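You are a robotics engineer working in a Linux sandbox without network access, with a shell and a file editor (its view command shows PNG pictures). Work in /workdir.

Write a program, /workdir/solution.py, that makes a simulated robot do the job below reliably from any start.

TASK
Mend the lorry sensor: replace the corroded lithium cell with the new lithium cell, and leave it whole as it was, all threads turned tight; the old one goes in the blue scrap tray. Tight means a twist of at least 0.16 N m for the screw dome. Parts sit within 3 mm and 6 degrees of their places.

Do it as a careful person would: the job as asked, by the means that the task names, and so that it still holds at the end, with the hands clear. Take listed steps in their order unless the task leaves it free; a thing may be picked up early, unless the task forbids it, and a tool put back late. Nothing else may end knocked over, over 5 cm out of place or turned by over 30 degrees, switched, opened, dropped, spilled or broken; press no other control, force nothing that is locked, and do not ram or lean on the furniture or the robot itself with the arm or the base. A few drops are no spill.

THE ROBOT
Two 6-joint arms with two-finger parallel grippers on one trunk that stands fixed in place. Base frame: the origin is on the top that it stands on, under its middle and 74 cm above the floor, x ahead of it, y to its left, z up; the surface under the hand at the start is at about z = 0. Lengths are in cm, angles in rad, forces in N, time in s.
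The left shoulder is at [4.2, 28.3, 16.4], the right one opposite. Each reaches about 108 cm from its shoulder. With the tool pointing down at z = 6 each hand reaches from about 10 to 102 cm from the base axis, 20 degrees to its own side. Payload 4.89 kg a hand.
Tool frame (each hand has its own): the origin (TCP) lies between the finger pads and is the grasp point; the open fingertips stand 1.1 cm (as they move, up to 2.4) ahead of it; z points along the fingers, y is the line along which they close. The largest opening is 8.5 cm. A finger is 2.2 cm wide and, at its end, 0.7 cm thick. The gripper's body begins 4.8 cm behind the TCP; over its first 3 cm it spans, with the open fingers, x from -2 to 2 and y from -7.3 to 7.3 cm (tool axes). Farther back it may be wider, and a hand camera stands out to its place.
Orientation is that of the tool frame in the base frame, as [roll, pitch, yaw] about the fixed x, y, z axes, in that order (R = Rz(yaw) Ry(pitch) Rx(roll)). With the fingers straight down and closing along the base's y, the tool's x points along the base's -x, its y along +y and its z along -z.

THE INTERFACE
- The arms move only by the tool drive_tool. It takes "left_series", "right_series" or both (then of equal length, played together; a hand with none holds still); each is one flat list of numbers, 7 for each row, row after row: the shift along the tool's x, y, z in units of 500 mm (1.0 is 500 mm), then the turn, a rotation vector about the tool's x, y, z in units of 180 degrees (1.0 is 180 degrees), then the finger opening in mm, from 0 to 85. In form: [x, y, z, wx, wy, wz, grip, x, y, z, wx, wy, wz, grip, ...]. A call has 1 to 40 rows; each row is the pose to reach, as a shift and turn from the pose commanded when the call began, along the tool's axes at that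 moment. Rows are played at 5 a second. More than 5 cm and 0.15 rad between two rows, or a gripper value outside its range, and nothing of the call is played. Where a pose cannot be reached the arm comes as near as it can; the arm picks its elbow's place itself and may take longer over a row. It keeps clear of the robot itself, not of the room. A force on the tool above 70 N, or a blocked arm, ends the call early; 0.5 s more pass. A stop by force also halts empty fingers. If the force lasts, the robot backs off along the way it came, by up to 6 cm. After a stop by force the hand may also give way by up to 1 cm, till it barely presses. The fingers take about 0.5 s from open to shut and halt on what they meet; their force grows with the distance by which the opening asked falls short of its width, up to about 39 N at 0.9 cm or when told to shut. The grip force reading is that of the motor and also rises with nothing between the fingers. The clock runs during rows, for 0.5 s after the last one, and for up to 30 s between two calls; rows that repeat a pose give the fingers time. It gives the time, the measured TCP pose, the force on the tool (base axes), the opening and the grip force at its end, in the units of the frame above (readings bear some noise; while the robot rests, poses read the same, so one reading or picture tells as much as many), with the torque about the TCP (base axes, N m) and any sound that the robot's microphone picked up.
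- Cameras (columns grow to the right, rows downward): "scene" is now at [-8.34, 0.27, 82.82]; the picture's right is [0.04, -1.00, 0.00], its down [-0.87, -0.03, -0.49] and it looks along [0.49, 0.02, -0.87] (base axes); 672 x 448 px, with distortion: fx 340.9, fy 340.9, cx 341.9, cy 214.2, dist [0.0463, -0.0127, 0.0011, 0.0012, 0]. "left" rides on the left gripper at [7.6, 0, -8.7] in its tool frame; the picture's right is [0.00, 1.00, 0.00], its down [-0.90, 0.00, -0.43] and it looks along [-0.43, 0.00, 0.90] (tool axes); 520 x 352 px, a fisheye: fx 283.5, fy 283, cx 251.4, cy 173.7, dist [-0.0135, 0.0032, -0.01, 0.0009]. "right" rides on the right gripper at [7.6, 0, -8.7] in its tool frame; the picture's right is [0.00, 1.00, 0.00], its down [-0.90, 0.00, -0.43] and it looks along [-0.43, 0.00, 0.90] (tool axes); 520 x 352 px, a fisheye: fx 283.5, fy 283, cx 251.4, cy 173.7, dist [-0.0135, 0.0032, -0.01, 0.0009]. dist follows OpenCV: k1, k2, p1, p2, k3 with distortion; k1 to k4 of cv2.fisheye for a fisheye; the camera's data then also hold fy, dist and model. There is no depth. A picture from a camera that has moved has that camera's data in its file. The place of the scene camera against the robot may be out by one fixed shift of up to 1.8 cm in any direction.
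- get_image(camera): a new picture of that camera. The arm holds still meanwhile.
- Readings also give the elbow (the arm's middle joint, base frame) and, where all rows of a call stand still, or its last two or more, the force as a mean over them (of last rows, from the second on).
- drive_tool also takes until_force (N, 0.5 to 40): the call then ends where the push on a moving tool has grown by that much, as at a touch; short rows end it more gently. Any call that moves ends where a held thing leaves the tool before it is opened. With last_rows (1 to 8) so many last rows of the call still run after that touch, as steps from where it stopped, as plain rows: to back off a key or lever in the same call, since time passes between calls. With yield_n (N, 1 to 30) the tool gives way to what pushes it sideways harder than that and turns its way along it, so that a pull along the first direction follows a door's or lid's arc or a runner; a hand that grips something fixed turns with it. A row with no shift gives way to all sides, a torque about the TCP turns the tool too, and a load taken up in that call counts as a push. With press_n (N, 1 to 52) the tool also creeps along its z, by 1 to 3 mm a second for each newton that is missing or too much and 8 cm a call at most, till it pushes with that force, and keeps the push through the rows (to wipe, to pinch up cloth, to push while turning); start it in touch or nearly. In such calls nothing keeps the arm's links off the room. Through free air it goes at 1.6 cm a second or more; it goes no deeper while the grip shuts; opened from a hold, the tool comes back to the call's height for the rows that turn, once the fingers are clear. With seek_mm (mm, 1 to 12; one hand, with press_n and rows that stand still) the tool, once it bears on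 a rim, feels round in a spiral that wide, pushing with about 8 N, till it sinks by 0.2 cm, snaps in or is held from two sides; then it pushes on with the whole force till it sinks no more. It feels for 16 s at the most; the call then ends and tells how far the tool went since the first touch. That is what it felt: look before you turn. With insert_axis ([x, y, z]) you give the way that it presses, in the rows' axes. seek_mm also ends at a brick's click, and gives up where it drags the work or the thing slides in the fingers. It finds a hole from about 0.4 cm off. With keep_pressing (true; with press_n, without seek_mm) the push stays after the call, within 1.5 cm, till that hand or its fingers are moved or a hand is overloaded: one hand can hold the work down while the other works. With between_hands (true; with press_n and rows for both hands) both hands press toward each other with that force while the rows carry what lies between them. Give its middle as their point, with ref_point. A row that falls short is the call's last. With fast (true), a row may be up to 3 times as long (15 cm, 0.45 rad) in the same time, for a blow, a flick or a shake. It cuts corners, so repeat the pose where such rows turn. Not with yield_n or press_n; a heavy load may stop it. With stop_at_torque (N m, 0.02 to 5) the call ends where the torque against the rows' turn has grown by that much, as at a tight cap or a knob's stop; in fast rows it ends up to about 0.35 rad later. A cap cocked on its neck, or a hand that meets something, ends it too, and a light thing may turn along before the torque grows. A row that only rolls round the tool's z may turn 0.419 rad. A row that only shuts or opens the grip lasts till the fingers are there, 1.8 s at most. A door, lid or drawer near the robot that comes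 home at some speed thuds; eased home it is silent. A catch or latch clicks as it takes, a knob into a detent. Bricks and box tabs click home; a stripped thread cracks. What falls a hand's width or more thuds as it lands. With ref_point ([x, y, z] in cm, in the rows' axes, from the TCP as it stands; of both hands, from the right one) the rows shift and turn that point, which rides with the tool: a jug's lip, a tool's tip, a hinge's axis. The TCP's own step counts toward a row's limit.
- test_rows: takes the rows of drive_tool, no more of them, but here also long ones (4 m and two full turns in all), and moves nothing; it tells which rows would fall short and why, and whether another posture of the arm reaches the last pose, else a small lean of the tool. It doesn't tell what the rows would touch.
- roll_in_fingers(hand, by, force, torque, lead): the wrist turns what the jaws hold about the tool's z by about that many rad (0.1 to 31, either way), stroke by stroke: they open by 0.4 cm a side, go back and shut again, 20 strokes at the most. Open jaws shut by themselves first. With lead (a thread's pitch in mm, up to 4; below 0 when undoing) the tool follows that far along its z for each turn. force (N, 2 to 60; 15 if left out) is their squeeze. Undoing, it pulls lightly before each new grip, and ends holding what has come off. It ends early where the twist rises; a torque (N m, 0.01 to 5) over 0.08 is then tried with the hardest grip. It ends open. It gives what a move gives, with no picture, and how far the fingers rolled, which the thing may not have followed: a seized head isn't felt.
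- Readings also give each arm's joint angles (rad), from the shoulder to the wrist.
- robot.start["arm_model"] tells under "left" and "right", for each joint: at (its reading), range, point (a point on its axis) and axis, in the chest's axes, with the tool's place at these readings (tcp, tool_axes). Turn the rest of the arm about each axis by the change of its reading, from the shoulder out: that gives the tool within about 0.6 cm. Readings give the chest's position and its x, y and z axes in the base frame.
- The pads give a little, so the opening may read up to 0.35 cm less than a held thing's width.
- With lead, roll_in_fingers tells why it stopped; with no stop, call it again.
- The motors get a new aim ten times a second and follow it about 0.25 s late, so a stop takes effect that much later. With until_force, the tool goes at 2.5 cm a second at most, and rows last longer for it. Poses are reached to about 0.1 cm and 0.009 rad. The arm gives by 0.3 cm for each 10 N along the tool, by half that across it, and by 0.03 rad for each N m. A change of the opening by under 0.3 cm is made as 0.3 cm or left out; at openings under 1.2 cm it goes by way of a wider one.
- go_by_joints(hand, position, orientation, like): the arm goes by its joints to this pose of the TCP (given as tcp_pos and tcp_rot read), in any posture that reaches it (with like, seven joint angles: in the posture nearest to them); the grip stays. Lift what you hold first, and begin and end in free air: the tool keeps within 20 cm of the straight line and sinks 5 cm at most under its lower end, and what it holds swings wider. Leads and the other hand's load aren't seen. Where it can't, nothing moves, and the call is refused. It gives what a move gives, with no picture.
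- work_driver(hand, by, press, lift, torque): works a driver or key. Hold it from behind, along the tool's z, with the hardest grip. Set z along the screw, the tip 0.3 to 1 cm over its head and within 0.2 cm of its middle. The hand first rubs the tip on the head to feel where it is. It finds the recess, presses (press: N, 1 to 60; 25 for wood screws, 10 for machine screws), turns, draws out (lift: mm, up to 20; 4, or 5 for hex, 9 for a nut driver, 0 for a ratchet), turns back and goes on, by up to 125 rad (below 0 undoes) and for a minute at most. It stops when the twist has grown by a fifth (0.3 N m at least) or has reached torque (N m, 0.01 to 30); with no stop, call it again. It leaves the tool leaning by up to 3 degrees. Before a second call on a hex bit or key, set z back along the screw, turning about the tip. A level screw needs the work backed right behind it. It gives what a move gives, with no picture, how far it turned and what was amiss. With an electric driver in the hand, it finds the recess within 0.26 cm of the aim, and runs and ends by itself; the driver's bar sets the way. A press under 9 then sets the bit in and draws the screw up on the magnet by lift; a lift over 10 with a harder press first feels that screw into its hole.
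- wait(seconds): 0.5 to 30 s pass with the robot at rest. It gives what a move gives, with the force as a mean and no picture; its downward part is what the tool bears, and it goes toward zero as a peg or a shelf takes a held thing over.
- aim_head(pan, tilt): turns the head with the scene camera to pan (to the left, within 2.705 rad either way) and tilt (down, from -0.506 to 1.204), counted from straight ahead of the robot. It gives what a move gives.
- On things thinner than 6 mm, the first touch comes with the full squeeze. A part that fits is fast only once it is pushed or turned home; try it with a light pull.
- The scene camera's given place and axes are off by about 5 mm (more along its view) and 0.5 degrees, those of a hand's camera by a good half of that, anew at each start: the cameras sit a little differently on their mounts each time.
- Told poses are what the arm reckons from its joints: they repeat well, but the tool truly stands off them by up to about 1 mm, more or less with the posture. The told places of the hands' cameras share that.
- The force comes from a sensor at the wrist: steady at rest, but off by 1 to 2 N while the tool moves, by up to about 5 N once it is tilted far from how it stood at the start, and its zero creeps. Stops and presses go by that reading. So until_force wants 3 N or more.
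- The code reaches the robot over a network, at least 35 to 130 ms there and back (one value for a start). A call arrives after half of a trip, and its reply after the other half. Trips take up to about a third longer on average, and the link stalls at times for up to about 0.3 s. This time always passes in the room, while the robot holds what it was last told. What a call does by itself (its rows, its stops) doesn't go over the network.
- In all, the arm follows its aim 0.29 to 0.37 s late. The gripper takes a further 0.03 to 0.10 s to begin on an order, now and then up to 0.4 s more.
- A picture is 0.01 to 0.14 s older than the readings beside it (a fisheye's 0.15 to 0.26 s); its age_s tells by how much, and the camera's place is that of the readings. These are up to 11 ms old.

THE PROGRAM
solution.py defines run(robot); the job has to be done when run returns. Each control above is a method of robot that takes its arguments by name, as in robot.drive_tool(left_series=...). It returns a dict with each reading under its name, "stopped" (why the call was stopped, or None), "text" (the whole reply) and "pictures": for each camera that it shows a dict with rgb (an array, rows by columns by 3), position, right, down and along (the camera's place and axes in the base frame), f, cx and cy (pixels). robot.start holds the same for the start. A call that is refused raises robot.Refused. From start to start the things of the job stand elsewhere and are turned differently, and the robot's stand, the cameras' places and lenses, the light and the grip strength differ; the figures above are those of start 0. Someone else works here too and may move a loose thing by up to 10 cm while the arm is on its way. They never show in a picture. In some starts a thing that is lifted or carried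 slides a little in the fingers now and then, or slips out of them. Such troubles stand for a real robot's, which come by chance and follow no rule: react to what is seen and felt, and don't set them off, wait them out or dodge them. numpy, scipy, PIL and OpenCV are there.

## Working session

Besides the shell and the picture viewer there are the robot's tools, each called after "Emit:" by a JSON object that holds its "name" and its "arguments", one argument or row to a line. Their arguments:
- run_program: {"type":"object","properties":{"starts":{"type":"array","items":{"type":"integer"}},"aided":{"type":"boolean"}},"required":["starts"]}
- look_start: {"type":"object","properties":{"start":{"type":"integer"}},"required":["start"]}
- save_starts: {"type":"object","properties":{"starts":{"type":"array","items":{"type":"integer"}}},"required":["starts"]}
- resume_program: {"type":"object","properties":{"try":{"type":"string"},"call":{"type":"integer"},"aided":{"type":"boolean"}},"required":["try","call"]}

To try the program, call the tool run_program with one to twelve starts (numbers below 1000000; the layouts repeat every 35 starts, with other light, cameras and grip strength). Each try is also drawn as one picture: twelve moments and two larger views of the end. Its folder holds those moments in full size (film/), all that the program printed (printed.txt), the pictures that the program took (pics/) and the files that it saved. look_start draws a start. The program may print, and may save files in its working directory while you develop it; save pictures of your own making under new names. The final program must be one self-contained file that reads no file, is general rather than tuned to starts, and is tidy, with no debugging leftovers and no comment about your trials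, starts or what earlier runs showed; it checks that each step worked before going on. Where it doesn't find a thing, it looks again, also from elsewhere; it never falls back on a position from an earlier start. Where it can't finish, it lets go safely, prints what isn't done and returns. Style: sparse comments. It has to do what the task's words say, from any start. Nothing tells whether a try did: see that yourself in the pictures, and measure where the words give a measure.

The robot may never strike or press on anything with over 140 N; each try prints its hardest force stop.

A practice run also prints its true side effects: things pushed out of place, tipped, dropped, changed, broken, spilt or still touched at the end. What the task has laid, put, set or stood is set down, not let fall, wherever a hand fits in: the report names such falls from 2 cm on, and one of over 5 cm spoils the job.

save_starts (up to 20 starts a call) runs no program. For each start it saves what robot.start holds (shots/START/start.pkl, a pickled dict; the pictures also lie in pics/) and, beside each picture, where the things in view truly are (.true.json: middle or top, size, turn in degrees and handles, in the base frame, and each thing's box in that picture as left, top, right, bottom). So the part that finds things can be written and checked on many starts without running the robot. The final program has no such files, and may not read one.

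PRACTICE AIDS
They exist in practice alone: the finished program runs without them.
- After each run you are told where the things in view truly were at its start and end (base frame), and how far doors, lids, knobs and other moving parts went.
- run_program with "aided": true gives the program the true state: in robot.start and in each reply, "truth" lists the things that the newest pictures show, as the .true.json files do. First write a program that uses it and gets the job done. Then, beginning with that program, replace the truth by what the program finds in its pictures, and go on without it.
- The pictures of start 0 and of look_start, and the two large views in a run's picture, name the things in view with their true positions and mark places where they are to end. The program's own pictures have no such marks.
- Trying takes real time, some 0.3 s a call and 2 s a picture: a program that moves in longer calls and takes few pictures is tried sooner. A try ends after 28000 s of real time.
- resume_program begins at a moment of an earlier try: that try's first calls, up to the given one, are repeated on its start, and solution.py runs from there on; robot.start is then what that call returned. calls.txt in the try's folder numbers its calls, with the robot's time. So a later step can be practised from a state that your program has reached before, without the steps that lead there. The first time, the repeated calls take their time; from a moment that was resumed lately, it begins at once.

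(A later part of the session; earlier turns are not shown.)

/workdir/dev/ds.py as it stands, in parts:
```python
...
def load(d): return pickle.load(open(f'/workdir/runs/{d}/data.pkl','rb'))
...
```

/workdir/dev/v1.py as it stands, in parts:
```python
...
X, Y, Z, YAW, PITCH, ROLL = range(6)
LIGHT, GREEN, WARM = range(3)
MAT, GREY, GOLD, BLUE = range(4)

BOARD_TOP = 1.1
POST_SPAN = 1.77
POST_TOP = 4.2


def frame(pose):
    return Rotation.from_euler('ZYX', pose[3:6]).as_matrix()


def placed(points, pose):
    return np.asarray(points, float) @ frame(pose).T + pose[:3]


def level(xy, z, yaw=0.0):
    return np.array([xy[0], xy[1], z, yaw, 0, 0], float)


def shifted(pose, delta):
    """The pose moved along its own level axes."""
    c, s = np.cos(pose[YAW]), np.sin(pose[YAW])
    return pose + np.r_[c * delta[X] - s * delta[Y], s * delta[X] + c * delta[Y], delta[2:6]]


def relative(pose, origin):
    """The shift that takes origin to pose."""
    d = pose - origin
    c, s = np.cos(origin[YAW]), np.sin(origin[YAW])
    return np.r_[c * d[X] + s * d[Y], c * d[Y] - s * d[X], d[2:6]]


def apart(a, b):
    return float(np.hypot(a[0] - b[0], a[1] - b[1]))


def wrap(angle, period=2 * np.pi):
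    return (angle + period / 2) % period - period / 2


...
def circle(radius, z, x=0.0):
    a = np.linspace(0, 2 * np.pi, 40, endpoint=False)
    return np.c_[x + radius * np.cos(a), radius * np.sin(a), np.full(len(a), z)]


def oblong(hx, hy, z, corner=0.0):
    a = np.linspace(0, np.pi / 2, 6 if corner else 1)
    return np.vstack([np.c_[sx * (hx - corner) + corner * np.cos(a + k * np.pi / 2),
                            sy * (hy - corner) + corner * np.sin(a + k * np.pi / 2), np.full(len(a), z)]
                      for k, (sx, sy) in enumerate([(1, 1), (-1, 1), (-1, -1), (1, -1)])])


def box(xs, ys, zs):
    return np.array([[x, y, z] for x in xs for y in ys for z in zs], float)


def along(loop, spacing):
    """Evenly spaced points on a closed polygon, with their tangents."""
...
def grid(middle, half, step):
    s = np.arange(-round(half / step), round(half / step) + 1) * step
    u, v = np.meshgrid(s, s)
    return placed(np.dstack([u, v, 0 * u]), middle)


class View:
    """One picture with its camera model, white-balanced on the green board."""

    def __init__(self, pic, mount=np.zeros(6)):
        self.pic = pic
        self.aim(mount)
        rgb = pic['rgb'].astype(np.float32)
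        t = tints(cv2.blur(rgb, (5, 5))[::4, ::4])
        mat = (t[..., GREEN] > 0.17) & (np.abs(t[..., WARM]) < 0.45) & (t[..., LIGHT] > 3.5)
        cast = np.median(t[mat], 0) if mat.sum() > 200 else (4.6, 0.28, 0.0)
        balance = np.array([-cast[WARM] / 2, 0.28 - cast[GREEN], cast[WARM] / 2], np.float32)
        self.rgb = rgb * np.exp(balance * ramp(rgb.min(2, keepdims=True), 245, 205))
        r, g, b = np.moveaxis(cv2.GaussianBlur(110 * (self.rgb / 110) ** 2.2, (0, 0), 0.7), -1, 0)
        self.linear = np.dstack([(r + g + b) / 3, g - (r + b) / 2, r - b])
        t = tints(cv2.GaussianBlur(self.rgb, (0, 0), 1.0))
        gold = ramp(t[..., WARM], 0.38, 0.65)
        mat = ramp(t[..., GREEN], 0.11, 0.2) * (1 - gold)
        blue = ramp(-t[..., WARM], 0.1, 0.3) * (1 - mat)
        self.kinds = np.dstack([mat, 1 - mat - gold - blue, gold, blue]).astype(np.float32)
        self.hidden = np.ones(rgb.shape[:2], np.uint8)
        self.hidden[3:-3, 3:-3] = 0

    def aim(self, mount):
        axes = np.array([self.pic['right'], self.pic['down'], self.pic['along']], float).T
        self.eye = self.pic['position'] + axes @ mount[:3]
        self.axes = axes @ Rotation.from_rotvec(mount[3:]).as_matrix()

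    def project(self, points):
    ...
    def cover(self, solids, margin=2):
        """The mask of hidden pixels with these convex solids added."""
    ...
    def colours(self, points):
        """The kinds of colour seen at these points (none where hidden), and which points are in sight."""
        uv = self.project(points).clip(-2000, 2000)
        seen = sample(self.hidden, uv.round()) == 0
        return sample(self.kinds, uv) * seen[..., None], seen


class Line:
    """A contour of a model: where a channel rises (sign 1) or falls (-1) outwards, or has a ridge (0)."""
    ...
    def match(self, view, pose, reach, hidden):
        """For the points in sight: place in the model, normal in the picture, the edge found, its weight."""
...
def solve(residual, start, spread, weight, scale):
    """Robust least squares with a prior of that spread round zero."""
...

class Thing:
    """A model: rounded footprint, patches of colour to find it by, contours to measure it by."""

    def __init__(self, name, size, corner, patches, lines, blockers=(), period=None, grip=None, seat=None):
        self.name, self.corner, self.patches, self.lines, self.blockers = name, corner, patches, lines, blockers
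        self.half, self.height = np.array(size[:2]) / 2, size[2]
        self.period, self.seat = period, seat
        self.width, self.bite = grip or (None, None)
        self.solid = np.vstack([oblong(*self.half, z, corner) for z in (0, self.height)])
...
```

```bash
cd /workdir/dev; python3 - <<'E'
s=open('v1.py').read()
head=s[:s.index("class Thing:")]
head=head.replace('''    """One picture with its camera model, white-balanced on the green board."""

    def __init__(self, pic, mount=np.zeros(6)):
        self.pic = pic
        self.aim(mount)
''','''    """One picture with its camera model, white-balanced on the green board."""

    def __init__(self, pic, place, axes, mount):
        self.pic, self.told = pic, (place, axes)
        self.aim(mount)
''').replace('''        axes = np.array([self.pic['right'], self.pic['down'], self.pic['along']], float).T
        self.eye = self.pic['position'] + axes @ mount[:3]
''','''        """Correct the told place and axes by the camera's shift and turn on its mount."""
        place, axes = self.told
        self.eye = place + axes @ mount[:3]
''').replace("self.rgb = rgb * np.exp(balance","rgb *= np.exp(balance").replace("self.rgb","rgb")
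head=head.replace('''BOARD_TOP = 1.1
POST_SPAN = 1.77
POST_TOP = 4.2
''','''BOARD_TOP = 1.1
PEG_TOP = 1.9
TRAY_FLOOR = 1.5
POST_TOP = 5.3
HOVER = 9.5
THREAD_RISE = 0.38
STROKE = 5.6
''')
head=head.replace('''class View:''','''def camera_axes(pic):
    return np.array([pic['right'], pic['down'], pic['along']], float).T


class View:''')
open('p1.py','w').write('"""Mend the lorry sensor: open it, swap its lithium cell, rebuild it and screw the dome tight."""\n'+head)
E
cat > p2.py <<'E'
class Thing:
    """A model: rounded footprint, patches of colour to find it by, contours to measure it by.

    grip is the width between the fingers and the fingertips' height on it; seat is its height in the sensor.
    """

    def __init__(self, name, size, corner, patches, lines, sure, blockers=(), turns=0, grip=(None, None), seat=None):
        self.name, self.corner, self.patches, self.lines, self.sure = name, corner, patches, lines, sure
        self.half, self.height = np.array(size[:2]) / 2, size[2]
        self.blockers, self.turns, self.seat = blockers, turns, seat
        self.width, self.bite = grip
        self.large = self.half[0] > 2.5
        self.solid = np.vstack([oblong(*self.half, z, corner) for z in (0, self.height)])

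    def outside(self, x, y):
        """Signed distance from the footprint, in its own axes."""
        dx, dy = np.abs(x) - self.half[0] + self.corner, np.abs(y) - self.half[1] + self.corner
        return np.hypot(np.maximum(dx, 0), np.maximum(dy, 0)) + np.minimum(np.maximum(dx, dy), 0) - self.corner

    def distance(self, pose, points):
        local = (np.asarray(points)[..., :2] - pose[:2]) @ frame(pose)[:2, :2]
        return self.outside(local[..., X], local[..., Y])

    def candidates(self, view, middle, reach):
        """Poses within reach of middle where the colours suit, best first."""
        step = 0.3 if self.large else 0.15
        size = np.hypot(*self.half) + 1.5
        points = grid(level(middle, middle[Z] + 0.7 * min(self.height, 3)), reach + size, step)
        kinds, seen = view.colours(points)
        kinds = kinds + 0.4 * ~seen[..., None]
        layers = [kinds[..., wanted].sum(-1).astype(np.float32) for wanted, _ in self.patches]
        yaws = np.linspace(0, np.pi, self.turns or 1, endpoint=False)
        oval = self.half[0] > self.half[1]
        scores = np.ones((len(yaws) if oval else 1,) + seen.shape)
        for score, yaw in zip(scores, yaws):
            x, y, _ = np.moveaxis(grid(level((0, 0), 0, -yaw), size, step), -1, 0)
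            for layer, (_, region) in zip(layers, self.patches):
                kernel = region(np.abs(x), self.outside(x, y)).astype(np.float32)
                score *= cv2.filter2D(layer, -1, kernel / kernel.sum())
        best = scores.max(0) * seen * (np.linalg.norm(points[..., :2] - middle[:2], axis=-1) <= reach)
        found = []
        for _ in range(5):
            i, j = np.unravel_index(best.argmax(), best.shape)
            if best[i, j] < 0.25:
                break
            found += [level(points[i, j], middle[Z], yaw) for yaw in (yaws[[scores[:, i, j].argmax()]] if oval else yaws)]
            best *= np.linalg.norm(points - points[i, j], axis=-1) > self.half[0]
        return found

    def fit(self, views, start, spread=(1, 1, 0, 0.3, 0, 0), slack=7, mount=None):
        """Lay the contours on the edges in the views. Returns the pose and the share of them found.

        spread bounds the pose's change along its own axes, slack is in pixels; a given mount is refined in place.
        """
        spread = np.r_[spread, [0.35] * 3 + [0.008] * 3 if mount is not None else [0] * 6, [0.5] * len(self.lines)]
        spread[YAW] *= self.turns > 0
        free = np.flatnonzero(spread)
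        x = np.zeros(len(spread))
        if mount is not None:
            x[6:12] = mount

        def residual(values):
            x[free] = values
            pose = shifted(start, x)
            turn = frame(pose).T
            bloom = 0.8 * np.tanh(x[12:] / 0.8)
            if mount is not None:
                for view in views:
                    view.aim(x[6:12])
            return np.concatenate([np.sum((view.project(points @ turn + pose[:3]) - found) * normal, 1) + bloom[k]
                                   for view, k, points, normal, found, _ in pairs])

        for reach in [r for r in (20, 12, 7, 4, 2, 2) if r <= slack]:
            pose = shifted(start, x)
            pairs = []
            for view in views:
                hidden = view.cover([placed(solid, pose) for solid in self.blockers])
                pairs += [(view, k) + line.match(view, pose, reach, view.hidden if line.front else hidden)
                          for k, line in enumerate(self.lines)]
            weight = np.concatenate([pair[-1] for pair in pairs])
            if weight.sum() < 5:
                return pose, 0.0
            miss = residual(solve(residual, x[free], spread[free], weight * 0.5, reach / 2.5))
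        if mount is not None:
            mount[:] = x[6:12]
        owner = np.concatenate([np.full(len(pair[-1]), pair[1]) for pair in pairs])
        good = (weight > 0.3) & (np.abs(miss) < 1.0)
        shares = [good[owner == k].sum() / max(10, np.sum(owner == k)) for k in range(len(self.lines))]
        return shifted(start, x), float(np.mean(shares))


PLATE = Line(np.vstack([oblong(6.13, 2.9, 0, 1.0), oblong(6.2, 2.9, 1.03, 1.0)]), GREEN, 1, 0.2, solid=True)
LUGS = [box((4.4 * s, 5.7 * s), (-1.9, 1.9), (1.0, 1.6)) for s in (-1, 1)]
STACK = np.vstack([circle(2.6, 1.0), circle(2.6, 2.0), circle(2.45, 3.8), circle(1.4, 4.7)])
SHELL = np.vstack([circle(2.9, 0), circle(2.9, 3.8), circle(2.7, 4.0)])

BODY = Thing('sensor body', (12.4, 5.8, 1.4), 1.0,
             [([GREY], lambda x, out: (out < -0.3) & (x > 3.5)),
              ([GREY, GOLD], lambda x, out: out < -0.3),
              ([MAT], lambda x, out: (out > 0.4) & (out < 1.4) & (x > 2.5))],
             [PLATE], 0.55, LUGS + [STACK], turns=18)
TRAY = Thing('scrap tray', (10, 8, 2.4), 0.6,
             [([BLUE], lambda x, out: out < -0.2),
              ([MAT, GREY, GOLD], lambda x, out: (out > 0.3) & (out < 1.3))],
             [Line(np.vstack([oblong(4.9, 3.9, 2.4, 0.6), oblong(4.7, 3.7, 0, 0.6)]), GREEN, 1, 0.3, solid=True)],
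             0.35, turns=18)
DOME = Thing('screw dome', (5.8, 5.8, 4.0), 2.9,
             [([GOLD], lambda x, out: out < -0.2),
              ([MAT, GREY, BLUE], lambda x, out: (out > 0.6) & (out < 1.5))],
             [Line(SHELL, WARM, -1, 0.2, solid=True)], 0.55, grip=(5.8, 2.0), seat=1.25 + THREAD_RISE)
RADIO = Thing('radio board', (4.8, 4.8, 1.0), 2.4,
              [([GREY], lambda x, out: out < -1.7),
               ([MAT], lambda x, out: (out > -0.9) & (out < -0.4))],
              [Line(circle(2.21, 0.15), WARM, 0, 0.15), Line(oblong(0.88, 0.98, 1.0), GREEN, 1, front=True, sharp=True)],
              0.62, [box((-0.88, 0.88), (-0.99, 0.99), (0.16, 1.0))], turns=6, grip=(2.0, 0.32), seat=3.6)
CLAMP = Thing('cell clamp', (4.52, 1.4, 0.8), 0.0,
              [([GREY], lambda x, out: (out < -0.1) & (x > 1.0)),
               ([GOLD, GREY], lambda x, out: (out < -0.1) & (x < 0.7)),
               ([MAT, BLUE], lambda x, out: (out > 0.4) & (out < 1.0))],
              [Line(oblong(2.26, 0.69, 0.76), LIGHT, -1, 0.15), Line(oblong(0.8, 0.7, 0.79), WARM, -1),
               Line(circle(0.25, 0.76, 1.77), LIGHT, 1), Line(circle(0.25, 0.76, -1.77), LIGHT, 1)],
              0.53, turns=18, grip=(1.4, 0.15), seat=2.8)
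NEW_CELL = Thing('new cell', (2.45, 2.45, 0.77), 1.225,
                 [([GREY], lambda x, out: out < -0.15),
                  ([MAT, BLUE], lambda x, out: (out > 0.3) & (out < 1.0))],
                 [Line(circle(1.2, 0.77), LIGHT, -1, sharp=True)], 0.68, grip=(2.45, 0.35), seat=2.0)
OLD_CELL = Thing('corroded cell', (2.45, 2.45, 0.77), 1.225,
                 [([GOLD], lambda x, out: out < -0.15),
                  ([MAT, BLUE, GREY], lambda x, out: (out > 0.3) & (out < 1.0))],
                 [Line(circle(1.2, 0.77), WARM, -1, sharp=True)], 0.62, grip=(2.45, 0.35), seat=2.0)
CLOSED = Thing('closed sensor', (12.4, 5.8, 5.25), 1.0, [],
               [PLATE, Line(SHELL + [0, 0, 1.25], WARM, -1, 0.2, solid=True, front=True)],
               0.68, LUGS + [SHELL + [0, 0, 1.25]], turns=18)


E
cat > p3.py <<'E'
class Trouble(Exception):
    """A step went wrong."""


def tip_reach(opening):
    """How far the fingertips stand ahead of the TCP."""
    return float(np.interp(opening, [1.4, 2.4, 3.5, 4.5, 5.8, 7.0, 8.5], [2.39, 2.35, 2.26, 2.11, 1.88, 1.56, 1.05]))


def pointing_down(yaw):
    return Rotation.from_euler('ZY', [yaw, np.pi]).as_matrix()


class Hand:
    """One arm with its fingers straight down: pose is where it is, aim where it was told to be."""

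    def __init__(self, robot, side):
        self.robot, self.side = robot, side
        self.read(robot.start)
        self.aim, self.aim_axes = self.pose.copy(), self.axes
        self.asked = min(self.opening, 8.5)

    def read(self, reply):
        place, turn, joints, force, moment, self.opening = (
            reply[f'{self.side}_{key}'] for key in ('tcp_pos', 'tcp_rot', 'joint angles', 'wrist_force', 'moment', 'opening'))
        self.axes = Rotation.from_euler('xyz', turn).as_matrix()
        self.mid_yaw, rough = joints[0], joints[0] - joints[6]
        self.pose = level(place, place[Z], rough + wrap(np.arctan2(-self.axes[0, 1], self.axes[1, 1]) - rough))
        self.push, self.twist = force[Z], moment[Z]

    def within_range(self, yaw):
        return self.mid_yaw + float(np.clip(wrap(yaw - self.mid_yaw), -3.0, 3.0))

    def move(self, xy=None, z=None, yaw=None, opening=None, step=4.0, hold=1, **feel):
        """Go in a straight line. Returns whether one of the feel options stopped it."""
        goal = level(self.aim if xy is None else xy, self.aim[Z] if z is None else z, self.aim[YAW] if yaw is None else yaw)
        self.asked = self.asked if opening is None else min(opening, 8.5)
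        way = goal - self.aim
        n = max(1, int(np.ceil(max(np.linalg.norm(way[:3]) / step, abs(way[YAW]) / 0.13))))
        path = [self.aim + way * min(1, i / n) for i in range(1, n + 1 + hold)]
        for first in range(0, len(path), 23):
            poses, rows = path[first:first + 23], []
            for pose in poses:
                turn = Rotation.from_matrix(self.aim_axes.T @ pointing_down(pose[YAW])).as_rotvec()
                rows += [*(pose - self.aim)[:3] @ self.aim_axes / 50, *turn / np.pi, self.asked * 10]
            reply = self.robot.drive_tool(**{f'{self.side}_series': [float(v) for v in rows]}, **feel)
            self.read(reply)
            stopped = reply['stopped'] or ''
            self.aim, self.aim_axes = poses[-1].copy(), pointing_down(poses[-1][YAW])
            if "row's line" in stopped:
                self.aim[Z] = self.pose[Z]
            elif stopped or 'press_n' in feel:
                self.aim, self.aim_axes = self.pose.copy(), self.axes
            if stopped:
                if 'asked' in stopped:
                    return True
                raise Trouble(stopped)
        if np.linalg.norm((self.pose - self.aim)[:3]) > 1.0:
            self.aim, self.aim_axes = self.pose.copy(), self.axes
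            raise Trouble('the arm fell short of its aim')
        return False

    def correct(self, goal, z, **feel):
        """Go to that height while taking out the miss from the goal's place and yaw."""
        aim = self.aim + 0.8 * (goal - self.pose)
        return self.move(aim, z + self.aim[Z] - self.pose[Z], aim[YAW], **feel)

    def weigh(self):
        self.read(self.robot.wait(seconds=0.5))
        return -self.push

    def fingers(self):
        """Convex solids that cover the fingers."""
        w, tip, solids = self.opening / 2, tip_reach(self.opening), []
        for s in (-1, 1):
            solids += [box((-1.1, 1.1), (s * w, s * (w + 0.75)), (tip - 3.9, tip)),
                       np.vstack([box((-0.8, 0.8), (s * (w + 0.7), s * (w + 1.3)), (tip - 1.2,)),
                                  box((-1.6, 1.6), (s * (w + 0.6), s * (w + 2.4)), (tip - 3.9,))]),
                       box((-2, 2), (s * w, s * 7.3), (tip - 3.7, -5))]
        return [solid @ self.axes.T + self.pose[:3] for solid in solids]


class Job:
    def __init__(self, robot):
        self.robot = robot
        self.hand = hand = Hand(robot, 'right')
        pic = robot.start['pictures']['right']
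        self.camera = hand.axes.T @ (pic['position'] - hand.pose[:3]), hand.axes.T @ camera_axes(pic)
        self.mount = np.zeros(6)
        self.board = self.free = None
        self.where = {}
        self.inside = {DOME, RADIO, CLAMP, OLD_CELL}
        self.held = self.in_hand = self.as_gripped = None

    # Seeing

    def look(self, blank_held=True):
        hand = self.hand
        pic = self.robot.get_image(camera='right')['pictures']['right']
        view = View(pic, hand.pose[:3] + hand.axes @ self.camera[0], hand.axes @ self.camera[1], self.mount)
        solids = hand.fingers()
        if self.held and blank_held:
            solids.append(placed(self.held.solid, shifted(hand.pose, self.in_hand)))
        view.hidden = view.cover(solids, 3)
        return view

    def find_board(self):
        pic = self.robot.start['pictures']['scene']
        for pan in (0.0, 0.5, -0.5, None):
            points = grid(level((35, 0), BOARD_TOP), 70, 0.5)
            kinds, _ = View(pic, pic['position'], camera_axes(pic), np.zeros(6)).colours(points)
            mat = (kinds[..., MAT] > 0.6) & (np.abs(points[..., X] - 35) < 30)
            _, labels, stats, _ = cv2.connectedComponentsWithStats(cv2.erode(mat.astype(np.uint8), np.ones((5, 5))))
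            areas = stats[1:, cv2.CC_STAT_AREA]
            if len(areas) and areas.max() > 4000:
                patch = points[labels == 1 + areas.argmax()]
                self.board = (patch.min(0) + patch.max(0)) / 2
                return
            if pan is not None:
                self.robot.aim_head(pan=pan, tilt=1.05)
                pic = self.robot.get_image(camera='scene')['pictures']['scene']
        raise Trouble('the green board is not in sight')

    def spot(self, view, thing, middle, reach):
        """Look for a thing in a view. Notes and returns its pose, if it is there."""
        known = self.where.get(thing)
        floor = BOARD_TOP if known is None or thing.seat is None else known[Z]
        starts = thing.candidates(view, level(middle, floor), reach) + ([] if known is None else [known])
        other = {NEW_CELL: OLD_CELL, OLD_CELL: NEW_CELL}.get(thing)
        best, top = None, thing.sure
        for start in starts:
            pose, share = thing.fit([view], start, slack=20 if thing is DOME else 12 if thing.large else 7)
            on_board = (np.abs(pose[:2] - self.board[:2]) < (19, 43)).all()
            taken = other in self.where and other not in self.inside and apart(pose, self.where[other]) < 1.5
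            if share > top and on_board and not taken:
                best, top = pose, share
        if best is not None:
            was = np.pi / 2 if known is None else known[YAW]
            best[YAW] = was + wrap(best[YAW] - was, np.pi) * (thing.turns > 0)
            self.where[thing] = best
        return best

    def survey(self, wanted):
        """Look down on the board from one high place after another, till the wanted things are found."""
        wanted = set(wanted)
        self.rise()
        for dx, dy, z in ((1, 0, 28), (0, -16, 21), (0, 12, 21), (7, -16, 21), (7, 12, 21), (-6, -3, 21)):
            self.hand.move(self.board[:2] + (dx, dy), z, 0.0, 8.5)
            view = self.look()
            if not (dx > 1 or dy or dx < 0):
                points = grid(level(self.board, BOARD_TOP), 40, 0.5)
                clear = cv2.distanceTransform((view.colours(points)[0][..., MAT] > 0.5).astype(np.uint8), cv2.DIST_L2, 5)
                self.free = points[(clear * 0.5 > 5.5) & (np.abs(points[..., X] - self.board[X]) < 11)]
            wanted = {thing for thing in wanted if self.spot(view, thing, self.board, 43) is None}
            if not wanted:
                return
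        raise Trouble('not found: ' + ', '.join(thing.name for thing in wanted))

    def grip_yaw(self, thing):
        """The hand's yaw for a thing: in the wrist's range and with room for the fingers."""
        hand, pose, along_body = self.hand, self.where[thing], self.where[BODY][YAW]
        if thing is TRAY:
            return hand.within_range(pose[YAW] + np.pi / 2) if self.held is None else hand.aim[YAW]
        if thing.turns:
            flips = (0, np.pi) if thing is not BODY else (self.in_hand[YAW] * bool(self.held and self.held.turns),)
            flip = min(flips, key=lambda f: max(abs(wrap(a - f - hand.mid_yaw)) for a in (pose[YAW], along_body)))
            return hand.within_range(pose[YAW] - flip)

        def room(yaw):
            tips = placed(box((-1, 1), np.array([-1, 1]) * (thing.width / 2 + 1.5), (0,)), level(pose, 0, yaw))
            return min(2.0, *(other.distance(place, tips).min() for other, place in self.where.items()
                              if other is not thing and other not in self.inside))
        return max((np.pi / 2 + turn for turn in (0, -0.5, 0.5, -1.0, 1.0, -1.57)), key=room)

    def find(self, thing):
        """Hover over a thing and measure it from there; search if it has been moved. Returns the view."""
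        for _ in range(5):
            guess, yaw = self.where[thing], self.grip_yaw(thing)
            self.travel(guess, yaw)
            view = self.look()
            pose = self.spot(view, thing, guess, 12)
            if pose is None:
                self.search(thing)
            elif apart(pose, guess) < 0.6 and (thing is TRAY or abs(self.grip_yaw(thing) - yaw) < 0.1):
                return view
        raise Trouble(f'the {thing.name} could not be measured')

    def search(self, thing):
        guess = self.where[thing]
        for ahead in (-7, 6):
            self.travel(shifted(level(guess, 0, self.hand.aim[YAW]), np.r_[ahead, 0, 0, 0, 0, 0]))
            if self.spot(self.look(), thing, guess, 14) is not None:
                return
        if self.held:
            raise Trouble(f'the {thing.name} is not in sight')
        self.survey([thing])

    def seat(self, part):
        return self.where[BODY] + [0, 0, part.seat, 0, 0, 0]

    def locate(self, part):
        """The pose of a part, in the sensor or loose, with the hand left hovering over it."""
        if part in self.inside:
            view = self.find(BODY)
            pose, share = part.fit([view], self.seat(part))
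            if share > part.sure:
                self.where[part] = pose
                return pose
            self.inside.remove(part)
            self.where[part] = level(self.where[BODY], BOARD_TOP, self.where[BODY][YAW])
        views = [self.find(part)]
        self.travel(shifted(self.hand.aim, np.r_[5, 0, 0, 0, 0, 0]))
        views.append(self.look())
        pose, share = part.fit(views, self.where[part], (1, 1, 1, 0.3, 0, 0), slack=12)
        floor = min((BOARD_TOP, PEG_TOP), key=lambda z: abs(z - pose[Z]))
        if abs(floor - pose[Z]) < 0.25:
            pose, share = part.fit(views, level(pose, floor, pose[YAW]))
        if share < 0.9 * part.sure:
            raise Trouble(f'the {part.name} looks different from two places')
        self.where[part] = pose
        return pose

    def calibrate(self):
        """Find how the hand's camera sits on its mount, from views all round the closed sensor."""
        self.find(BODY)
        body, views = self.where[BODY], []
        for z, turn in ((HOVER, 0.8), (HOVER, 2.4), (16, 2.4), (16, -0.8), (HOVER, -0.8), (HOVER, -2.4)):
            self.hand.move(body, z, self.hand.mid_yaw + turn, 8.5)
            views.append(self.look())
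        mount = np.zeros(6)
        pose, share = CLOSED.fit(views, body, (5, 5, 0, 1, 0, 0), 12, mount)
        if share < CLOSED.sure or min(CLOSED.fit([view], pose, slack=2)[1] for view in views) < 0.5:
            raise Trouble('the views of the sensor do not agree')
        self.mount, self.where[BODY] = mount, pose

    # Moving

    def safe_height(self):
        """The lowest height at which the hand and its load clear everything on the board."""
        if self.held is None:
            return HOVER
        return (BOARD_TOP + RADIO.seat + RADIO.height if self.held is DOME else POST_TOP) + 0.55 - self.in_hand[Z]

    def rise(self):
        if self.hand.aim[Z] < self.safe_height() - 0.05:
            self.hand.move(z=self.safe_height(), step=1.0 if self.held else 2.0, hold=0)

    def travel(self, xy, yaw=None):
        self.rise()
        self.hand.move(xy, self.safe_height(), yaw, step=2.0 if self.held else 4.0)
        self.check_grip()

    def check_grip(self):
        if self.held and abs(self.hand.opening - self.held.width) > 0.3:
            raise Trouble(f'the {self.held.name} has left the fingers')

    def grip(self, part, pose, yaw, bite):
        hand = self.hand
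        goal = level(pose, pose[Z] + bite + tip_reach(part.width), yaw)
        self.rise()
        hand.move(goal, HOVER, yaw, part.width + 1.4)
        if hand.move(z=goal[Z] + 0.4, step=0.5, until_force=6) or hand.correct(goal, goal[Z], step=0.2, until_force=6):
            raise Trouble(f'the fingers met something on the way to the {part.name}')
        hand.correct(goal, goal[Z])
        weight = hand.weigh()
        hand.move(opening=0, hold=3)
        if abs(hand.opening - part.width) > 0.15:
            raise Trouble(f'the fingers did not close on the {part.name}')
        return weight

    def pick(self, part, pose):
        hand = self.hand
        yaw = self.grip_yaw(BODY if part in self.inside else part)
        if part.turns:
            yaw += wrap(pose[YAW] - yaw, np.pi)
        weight = self.grip(part, pose, yaw, part.bite)
        in_hand = relative(pose, hand.pose)
        in_hand[Y], in_hand[YAW] = 0, np.pi * abs(round(wrap(in_hand[YAW]) / np.pi)) * (part.turns > 0)
        seen, share = part.fit([self.look()], shifted(hand.pose, in_hand), (1, 0.1, 0, 0.02, 0, 0))
        if share > 0.5 and abs(relative(seen, hand.pose)[X] - in_hand[X]) > 0.2:
            raise Trouble(f'the {part.name} is not where it should be in the fingers')
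        self.held, self.in_hand, self.as_gripped = part, in_hand, relative(seen, hand.pose)
        bottom = hand.aim[Z]
        hand.move(z=bottom + 0.7, step=0.2)
        if part in self.inside and hand.weigh() - weight > 1.7:
            hand.move(z=bottom, step=0.2)
            self.held = None
            raise Trouble(f'the {part.name} is stuck to the sensor')
        self.inside.discard(part)
        self.rise()

    def slid(self, view):
        """How far the held part seems to have moved in the fingers since it was gripped."""
        seen, share = self.held.fit([view], shifted(self.hand.pose, self.as_gripped), (1, 0.1, 0, 0.02, 0, 0))
        return apart(relative(seen, self.hand.pose), self.as_gripped) if share > 0.45 else np.inf

    def release(self):
        part, self.held = self.held, None
        self.where[part] = shifted(self.hand.pose, self.in_hand)
        self.hand.move(opening=part.width + 1.4, hold=2)
        self.rise()

    def set_down(self, xy, floor):
        hand, part = self.hand, self.held
        self.travel(xy)
        z = floor - self.in_hand[Z]
        if hand.move(z=z + 0.9, step=0.5, hold=0, until_force=5):
            raise Trouble(f'something is in the way of the {part.name}')
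        hand.move(z=z - 0.7, step=0.12, hold=0, until_force=4)
        self.check_grip()
        self.release()
        self.where[part][Z] = floor

    def park(self):
        """Set the held part down on the nearest free place on the board."""
        for _ in range(3):
            room = np.min([thing.distance(pose, self.free) for thing, pose in self.where.items()
                           if thing is not self.held and thing not in self.inside], 0)
            offset = self.free[:, :2] - self.where[BODY][:2]
            cost = np.hypot(*offset.T) + 0.3 * np.maximum(offset[:, Y], 0) + 20 * np.maximum(6.0 - room, 0)
            place = self.free[cost.argmin()]
            try:
                return self.set_down(place, BOARD_TOP)
            except Trouble:
                self.check_grip()
                self.free = self.free[np.linalg.norm(self.free - place, axis=1) > 5]
        raise Trouble('there is no free place on the board')

    def recover(self):
        """Get the hand empty and clear."""
        hand, part = self.hand, self.held
        if part:
            hand.move(hold=2)
            if abs(hand.opening - part.width) <= 0.3:
                return self.park()
            self.held = None
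            self.where[part] = level(hand.pose, BOARD_TOP, hand.pose[YAW] + self.in_hand[YAW])
            if BODY.distance(self.where[BODY], hand.pose) < 2:
                self.inside.add(part)
        elif hand.asked == 0:
            hand.move(opening=hand.opening + 1.4, hold=2)
        self.rise()

    def persist(self, step, *args):
        """Repeat a step till it reports its goal as reached."""
        reason, empty = 'too many attempts', True
        for _ in range(10):
            try:
                if not empty:
                    self.recover()
                    empty = True
                if step(*args):
                    return
            except Trouble as trouble:
                reason, empty = str(trouble), False
        raise Trouble(reason)

    # Steps of the job

    def prepare(self):
        self.survey([BODY, TRAY, NEW_CELL])
        self.calibrate()
        return True

    def grip_dome(self, rise, turn):
        body = self.where[BODY]
        self.grip(DOME, body + [0, 0, DOME.seat - THREAD_RISE + rise, 0, 0, 0], self.hand.mid_yaw + turn, 2.0)
        return body

    def unscrew(self):
        """Turn the dome off its thread, pressing on it so that the body can't turn along."""
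        hand = self.hand
        for stroke in range(2):
            self.find(BODY)
            body = self.grip_dome(0.22 * stroke, -STROKE / 2)
            hand.move(hold=3, press_n=16 if stroke == 0 else 10)
            end = hand.aim[YAW] + STROKE
            if stroke == 0:
                hand.move(body, yaw=hand.aim[YAW] + 0.8, hold=0, press_n=16)
            while hand.aim[YAW] < end - 0.1:
                hand.move(body, yaw=min(end, hand.aim[YAW] + 2.8), hold=0, press_n=10)
            hand.move(opening=DOME.width + 1.4, hold=2)
        return True

    def take_out(self, part):
        pose = self.locate(part)
        if BODY.distance(self.where[BODY], pose) > part.half[0]:
            return True
        self.pick(part, pose)
        self.park()
        return False

    def scrap(self):
        pose = self.locate(OLD_CELL)
        if OLD_CELL not in self.inside:
            self.find(TRAY)
            if TRAY.distance(self.where[TRAY], pose) < -1.0:
                return True
            pose = self.locate(OLD_CELL)
        self.pick(OLD_CELL, pose)
        self.find(TRAY)
        self.set_down(self.where[TRAY], TRAY_FLOOR)
        return False

    def insert(self):
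        """Lower the held part onto its seat, feeling round for the way in if it lands on something."""
        hand, part = self.hand, self.held
        self.find(BODY)
        if self.slid(self.look(blank_held=False)) > 0.1:
            raise Trouble(f'the {part.name} has slid in the fingers')
        seat = self.seat(part)
        yaw = hand.aim[YAW] + wrap(seat[YAW] - hand.aim[YAW], np.pi)
        goal = shifted(level(seat, seat[Z], yaw), np.r_[-self.in_hand[:3], 0, 0, 0])
        rim, play, hop = {NEW_CELL: (0.3, 0.1, 0.08), CLAMP: (1.4, 0.5, 0.07), RADIO: (0.6, 0.25, 0.07), DOME: (3.0, 0.5, 0.12)}[part]
        for dx, dy in ((0, 0), (0, 0), (1, 0), (-1, 0), (0, 1), (0, -1), (2, 0), (-2, 0)):
            aim = shifted(goal, np.r_[dx * hop, dy * hop, 0, 0, 0, 0])
            hand.correct(aim, goal[Z] + rim + 0.5)
            hand.correct(aim, goal[Z] + rim + 0.3)
            hand.correct(aim, goal[Z] + rim + 0.15)
            touched = hand.move(z=goal[Z] - 0.35, step=0.12, hold=0, until_force=5)
            self.check_grip()
            if not touched:
                raise Trouble(f'the {part.name} met no seat')
            if hand.pose[Z] - goal[Z] < play:
                self.release()
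                self.inside.add(part)
                return
            hand.move(z=max(hand.pose[Z] + 0.3, goal[Z] + rim + 0.5), step=0.4)
        raise Trouble(f'the {part.name} does not go in')

    def put_in(self, part):
        pose = self.locate(part)
        miss = relative(pose, self.seat(part))
        if part in self.inside and np.hypot(miss[X], miss[Y]) < 0.17 and abs(miss[YAW]) < 0.08:
            return True
        self.pick(part, pose)
        self.insert()
        return False

    def tighten(self):
        """One stroke of the dome; at the thread's end, snug it up in small steps while reading the twist."""
        hand = self.hand
        self.find(BODY)
        body = self.grip_dome(0.2, STROKE / 2)
        hand.move(hold=3, press_n=14)
        home = False
        for _ in range(2):
            home = home or hand.move(body, yaw=hand.aim[YAW] - STROKE / 2, hold=0, press_n=14, stop_at_torque=0.25)
            home = home or hand.twist > 0.17
        twist = 0.0
        if home:
            hand.move(hold=3, press_n=15)
            hand.move(z=hand.aim[Z] - 0.4)
            for _ in range(8):
                hand.move(yaw=hand.aim[YAW] - 0.04)
                twist = hand.twist
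                if twist > 0.42:
                    break
        hand.move(opening=DOME.width + 1.4, hold=2)
        self.rise()
        return twist > 0.3

    def inspect(self):
        """Check from two sides that the dome sits as low as it did."""
        views = [self.find(BODY)]
        self.travel(self.where[BODY], self.hand.within_range(self.hand.aim[YAW] - np.pi))
        views.append(self.look())
        home = self.seat(DOME) - [0, 0, THREAD_RISE, 0, 0, 0]
        pose, share = DOME.fit(views, home, (1, 1, 1, 0, 0, 0))
        if share < DOME.sure or pose[Z] > home[Z] + 0.15:
            raise Trouble('the dome stands proud of its seat')
        return True

    def clear_left_hand(self):
        for hand in (Hand(self.robot, 'left'), self.hand):
            hand.move(z=max(hand.aim[Z], 33), hold=0)
            hand.move((36, max(hand.aim[Y], 46)) if hand.side == 'left' else (36, hand.aim[Y]), hold=0)
        self.find_board()
        return True

    def finish(self):
        self.recover()
        self.hand.move(z=max(self.hand.aim[Z], 24))
        return True


def run(robot):
    job = Job(robot)
    steps = [('make room', job.clear_left_hand),
             ('find the sensor, the new cell and the tray', job.prepare),
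             ('unscrew the dome', job.unscrew),
             ('take off the dome', job.take_out, DOME),
             ('take out the radio board', job.take_out, RADIO),
             ('take out the cell clamp', job.take_out, CLAMP),
             ('put the corroded cell in the tray', job.scrap),
             ('put in the new cell', job.put_in, NEW_CELL),
             ('put back the cell clamp', job.put_in, CLAMP),
             ('put back the radio board', job.put_in, RADIO),
             ('put on the dome', job.put_in, DOME),
             ('tighten the dome', job.tighten),
             ('check the dome', job.inspect)]
    done, reason = 0, None
    try:
        for _, *step in steps:
            job.persist(*step)
            done += 1
    except (Trouble, robot.Refused) as trouble:
        reason = trouble
    try:
        job.persist(job.finish)
    except (Trouble, robot.Refused) as trouble:
        print(f'The hand could not be cleared: {trouble}')
    if reason:
        print(f'Stopped: {reason}. Not done: ' + '; '.join(step[0] for step in steps[done:]) + '.')
    else:
        print('The sensor is mended and the corroded cell is in the tray.')
E
cat > hooks.py <<'E'


# ---- development hooks
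import pickle as _pk, time as _time
_LOG = open('log.txt', 'w'); _DATA = []; _T = [0.0]; _DEPTH = [0]
np.set_printoptions(precision=2, suppress=True, linewidth=220)
def _log(*a): print('%6.1f' % _T[0], ' ' * _DEPTH[0], *a, file=_LOG, flush=True)
def _s(v):
    if isinstance(v, Thing): return v.name
    if isinstance(v, View): return 'view%d' % getattr(v, 'n', -1)
    if isinstance(v, (list, tuple, set)): return '[' + ','.join(_s(x) for x in v) + ']'
    if isinstance(v, np.ndarray): return str(v[:4]) if v.ndim == 1 else 'arr'
    if isinstance(v, float): return '%.2f' % v
    return getattr(v, '__name__', str(v))
def _wrap(cls, name, quiet=False):
    f = getattr(cls, name)
    def g(self, *a, **k):
        if not quiet: _log('>', name, *map(_s, a))
        _DEPTH[0] += 1
        try: r = f(self, *a, **k)
        except Trouble as e:
            if not getattr(e, 'seen', 0): _log('!! TROUBLE', e); print('t=%.0f' % _T[0], 'TROUBLE', str(e)[:110]); e.seen = 1
            raise
        finally: _DEPTH[0] -= 1
        if quiet: _log('=', name, *map(_s, a), '->', _s(r))
        return r
    g.__name__ = name
    setattr(cls, name, g)
for _n in 'survey find search locate calibrate pick set_down recover unscrew take_out scrap insert put_in tighten inspect release'.split(): _wrap(Job, _n)
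for _n in 'spot slid grip'.split(): _wrap(Job, _n, True)
_look = Job.look
def _look2(self, *a, **k):
    v = _look(self, *a, **k); v.n = len(_DATA)
    _DATA.append(dict(pic=v.pic, told=v.told, mount=self.mount.copy(), pose=(self.hand.pose[:3].copy(), self.hand.axes), op=self.hand.opening, t=_T[0], truth=_TRUTH[0],
                      held=self.held and self.held.name, in_hand=self.in_hand, where={t.name: p.copy() for t, p in self.where.items()}))
    return v
Job.look = _look2
_fit = Thing.fit
def _fit2(self, views, start, *a, **k):
    r = _fit(self, views, start, *a, **k)
    import sys
    if sys._getframe(1).f_code.co_name not in ('spot', '<genexpr>'): _log('  fit', self.name, _s(views), _s(start), '->', _s(r[0]), '%.2f' % r[1])
    elif r[1] > 0.4: _SP.append('%.2f' % r[1])
    return r
_SP = []
Thing.fit = _fit2
_spot = Job.spot
def _spot2(self, *a):
    _SP.clear(); r = _spot(self, *a); _log('    shares', *_SP); return r
Job.spot = _spot2
_TRUTH = [None]
class _Proxy:
    def __init__(s, r): s._r = r; s.n = 0
    def __getattr__(s, name):
        f = getattr(s._r, name)
        if name in ('start', 'Refused'): return f
        def g(**k):
            r = f(**k); s.n += 1; _T[0] = r.get('t', _T[0])
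            if 'truth' in r:
                t = r['truth']; _TRUTH[0] = {x['name']: x for x in (t['things'] if isinstance(t, dict) else t)}
            feel = {a: b for a, b in k.items() if 'series' not in a and a != 'camera'}
            sound = [x for x in r['text'].split('\n') if 'sound' in x.lower() or 'hear' in x.lower()]
            if name == 'drive_tool' and (feel or r['stopped'] or sound or k.get('right_series', [1])[-1] == 0):
                _log('   #%d' % s.n, feel or '', r['right_tcp_pos'], 'y%.2f' % (r['right_joint angles'][0] - r['right_joint angles'][6]), 'F', r['right_wrist_force'], 'M', r['right_moment'][2], 'op', r['right_opening'], (r['stopped'] or '')[:150].replace('the force on the tool changed by as much as was asked; the commanded pose now lies on the row', 'TOUCH')[:70 if 'asked' not in (r['stopped'] or '') else 45], sound or '')
            if sound: print('t=%.0f' % _T[0], sound)
            return r
        return g
_run = run
def run(robot):
    try: _run(_Proxy(robot))
    finally:
        print('t=%.0f' % _T[0], 'pics', len(_DATA)); _pk.dump(_DATA, open('data.pkl', 'wb'))
E
cat > mk.sh <<'E'
#!/bin/bash
cd /workdir/dev
cat p1.py p2.py p3.py > sol.py
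if [ "$1" = final ]; then cp sol.py ../solution.py; else cat sol.py hooks.py > ../solution.py; fi
python3 -m py_compile ../solution.py && echo built $(wc -l < sol.py)
E
chmod +x mk.sh; ./mk.sh
cat > /tmp/a.py <<'E'
import sys; sys.path.insert(0,'/workdir/dev')
from sol import *
import pickle,json
class R: pass
for s in range(35):
    r=R(); r.start=pickle.load(open(f'/workdir/shots/{s}/start.pkl','rb'))
    j=Job(r); j.find_board(); print(s,j.board[:2].round(1),end='; ')
E
python3 /tmp/a.py; df -h /workdir | tail -1; du -sh /workdir/runs/014_start1
```

```text
built 879
0 [32.5  9.2]; 1 [30. 11.]; 2 [34.8 10. ]; 3 [33.  -0.8]; 4 [33.8  9.5]; 5 [34.   4.5]; 6 [32.2  7.2]; 7 [30.8 13.5]; 8 [31.  13.5]; 9 [30.8 11.5]; 10 [31.2 11.5]; 11 [31.8 13. ]; 12 [33.2  8.8]; 13 [33.2  8.5]; 14 [31.   3.8]; 15 [34.  6.]; 16 [33.2  7. ]; 17 [31. 10.]; 18 [28.8  7. ]; 19 [32.2  5. ]; 20 [33.2  8.8]; 21 [34.   6.5]; 22 [32.8  9.8]; 23 [33.2 11.5]; 24 [30.8 10.2]; 25 [32.8  9.2]; 26 [34.  15.5]; 27 [31.5 15.5]; 28 [34.  15.5]; 29 [32.2  4.8]; 30 [31.5 11.5]; 31 [34.  10.2]; 32 [31.8 10. ]; 33 [34.5 14. ]; 34 [31.2  2. ]; /dev/vda        252G  2.2G   79G   3% /
67M	/workdir/runs/014_start1
```

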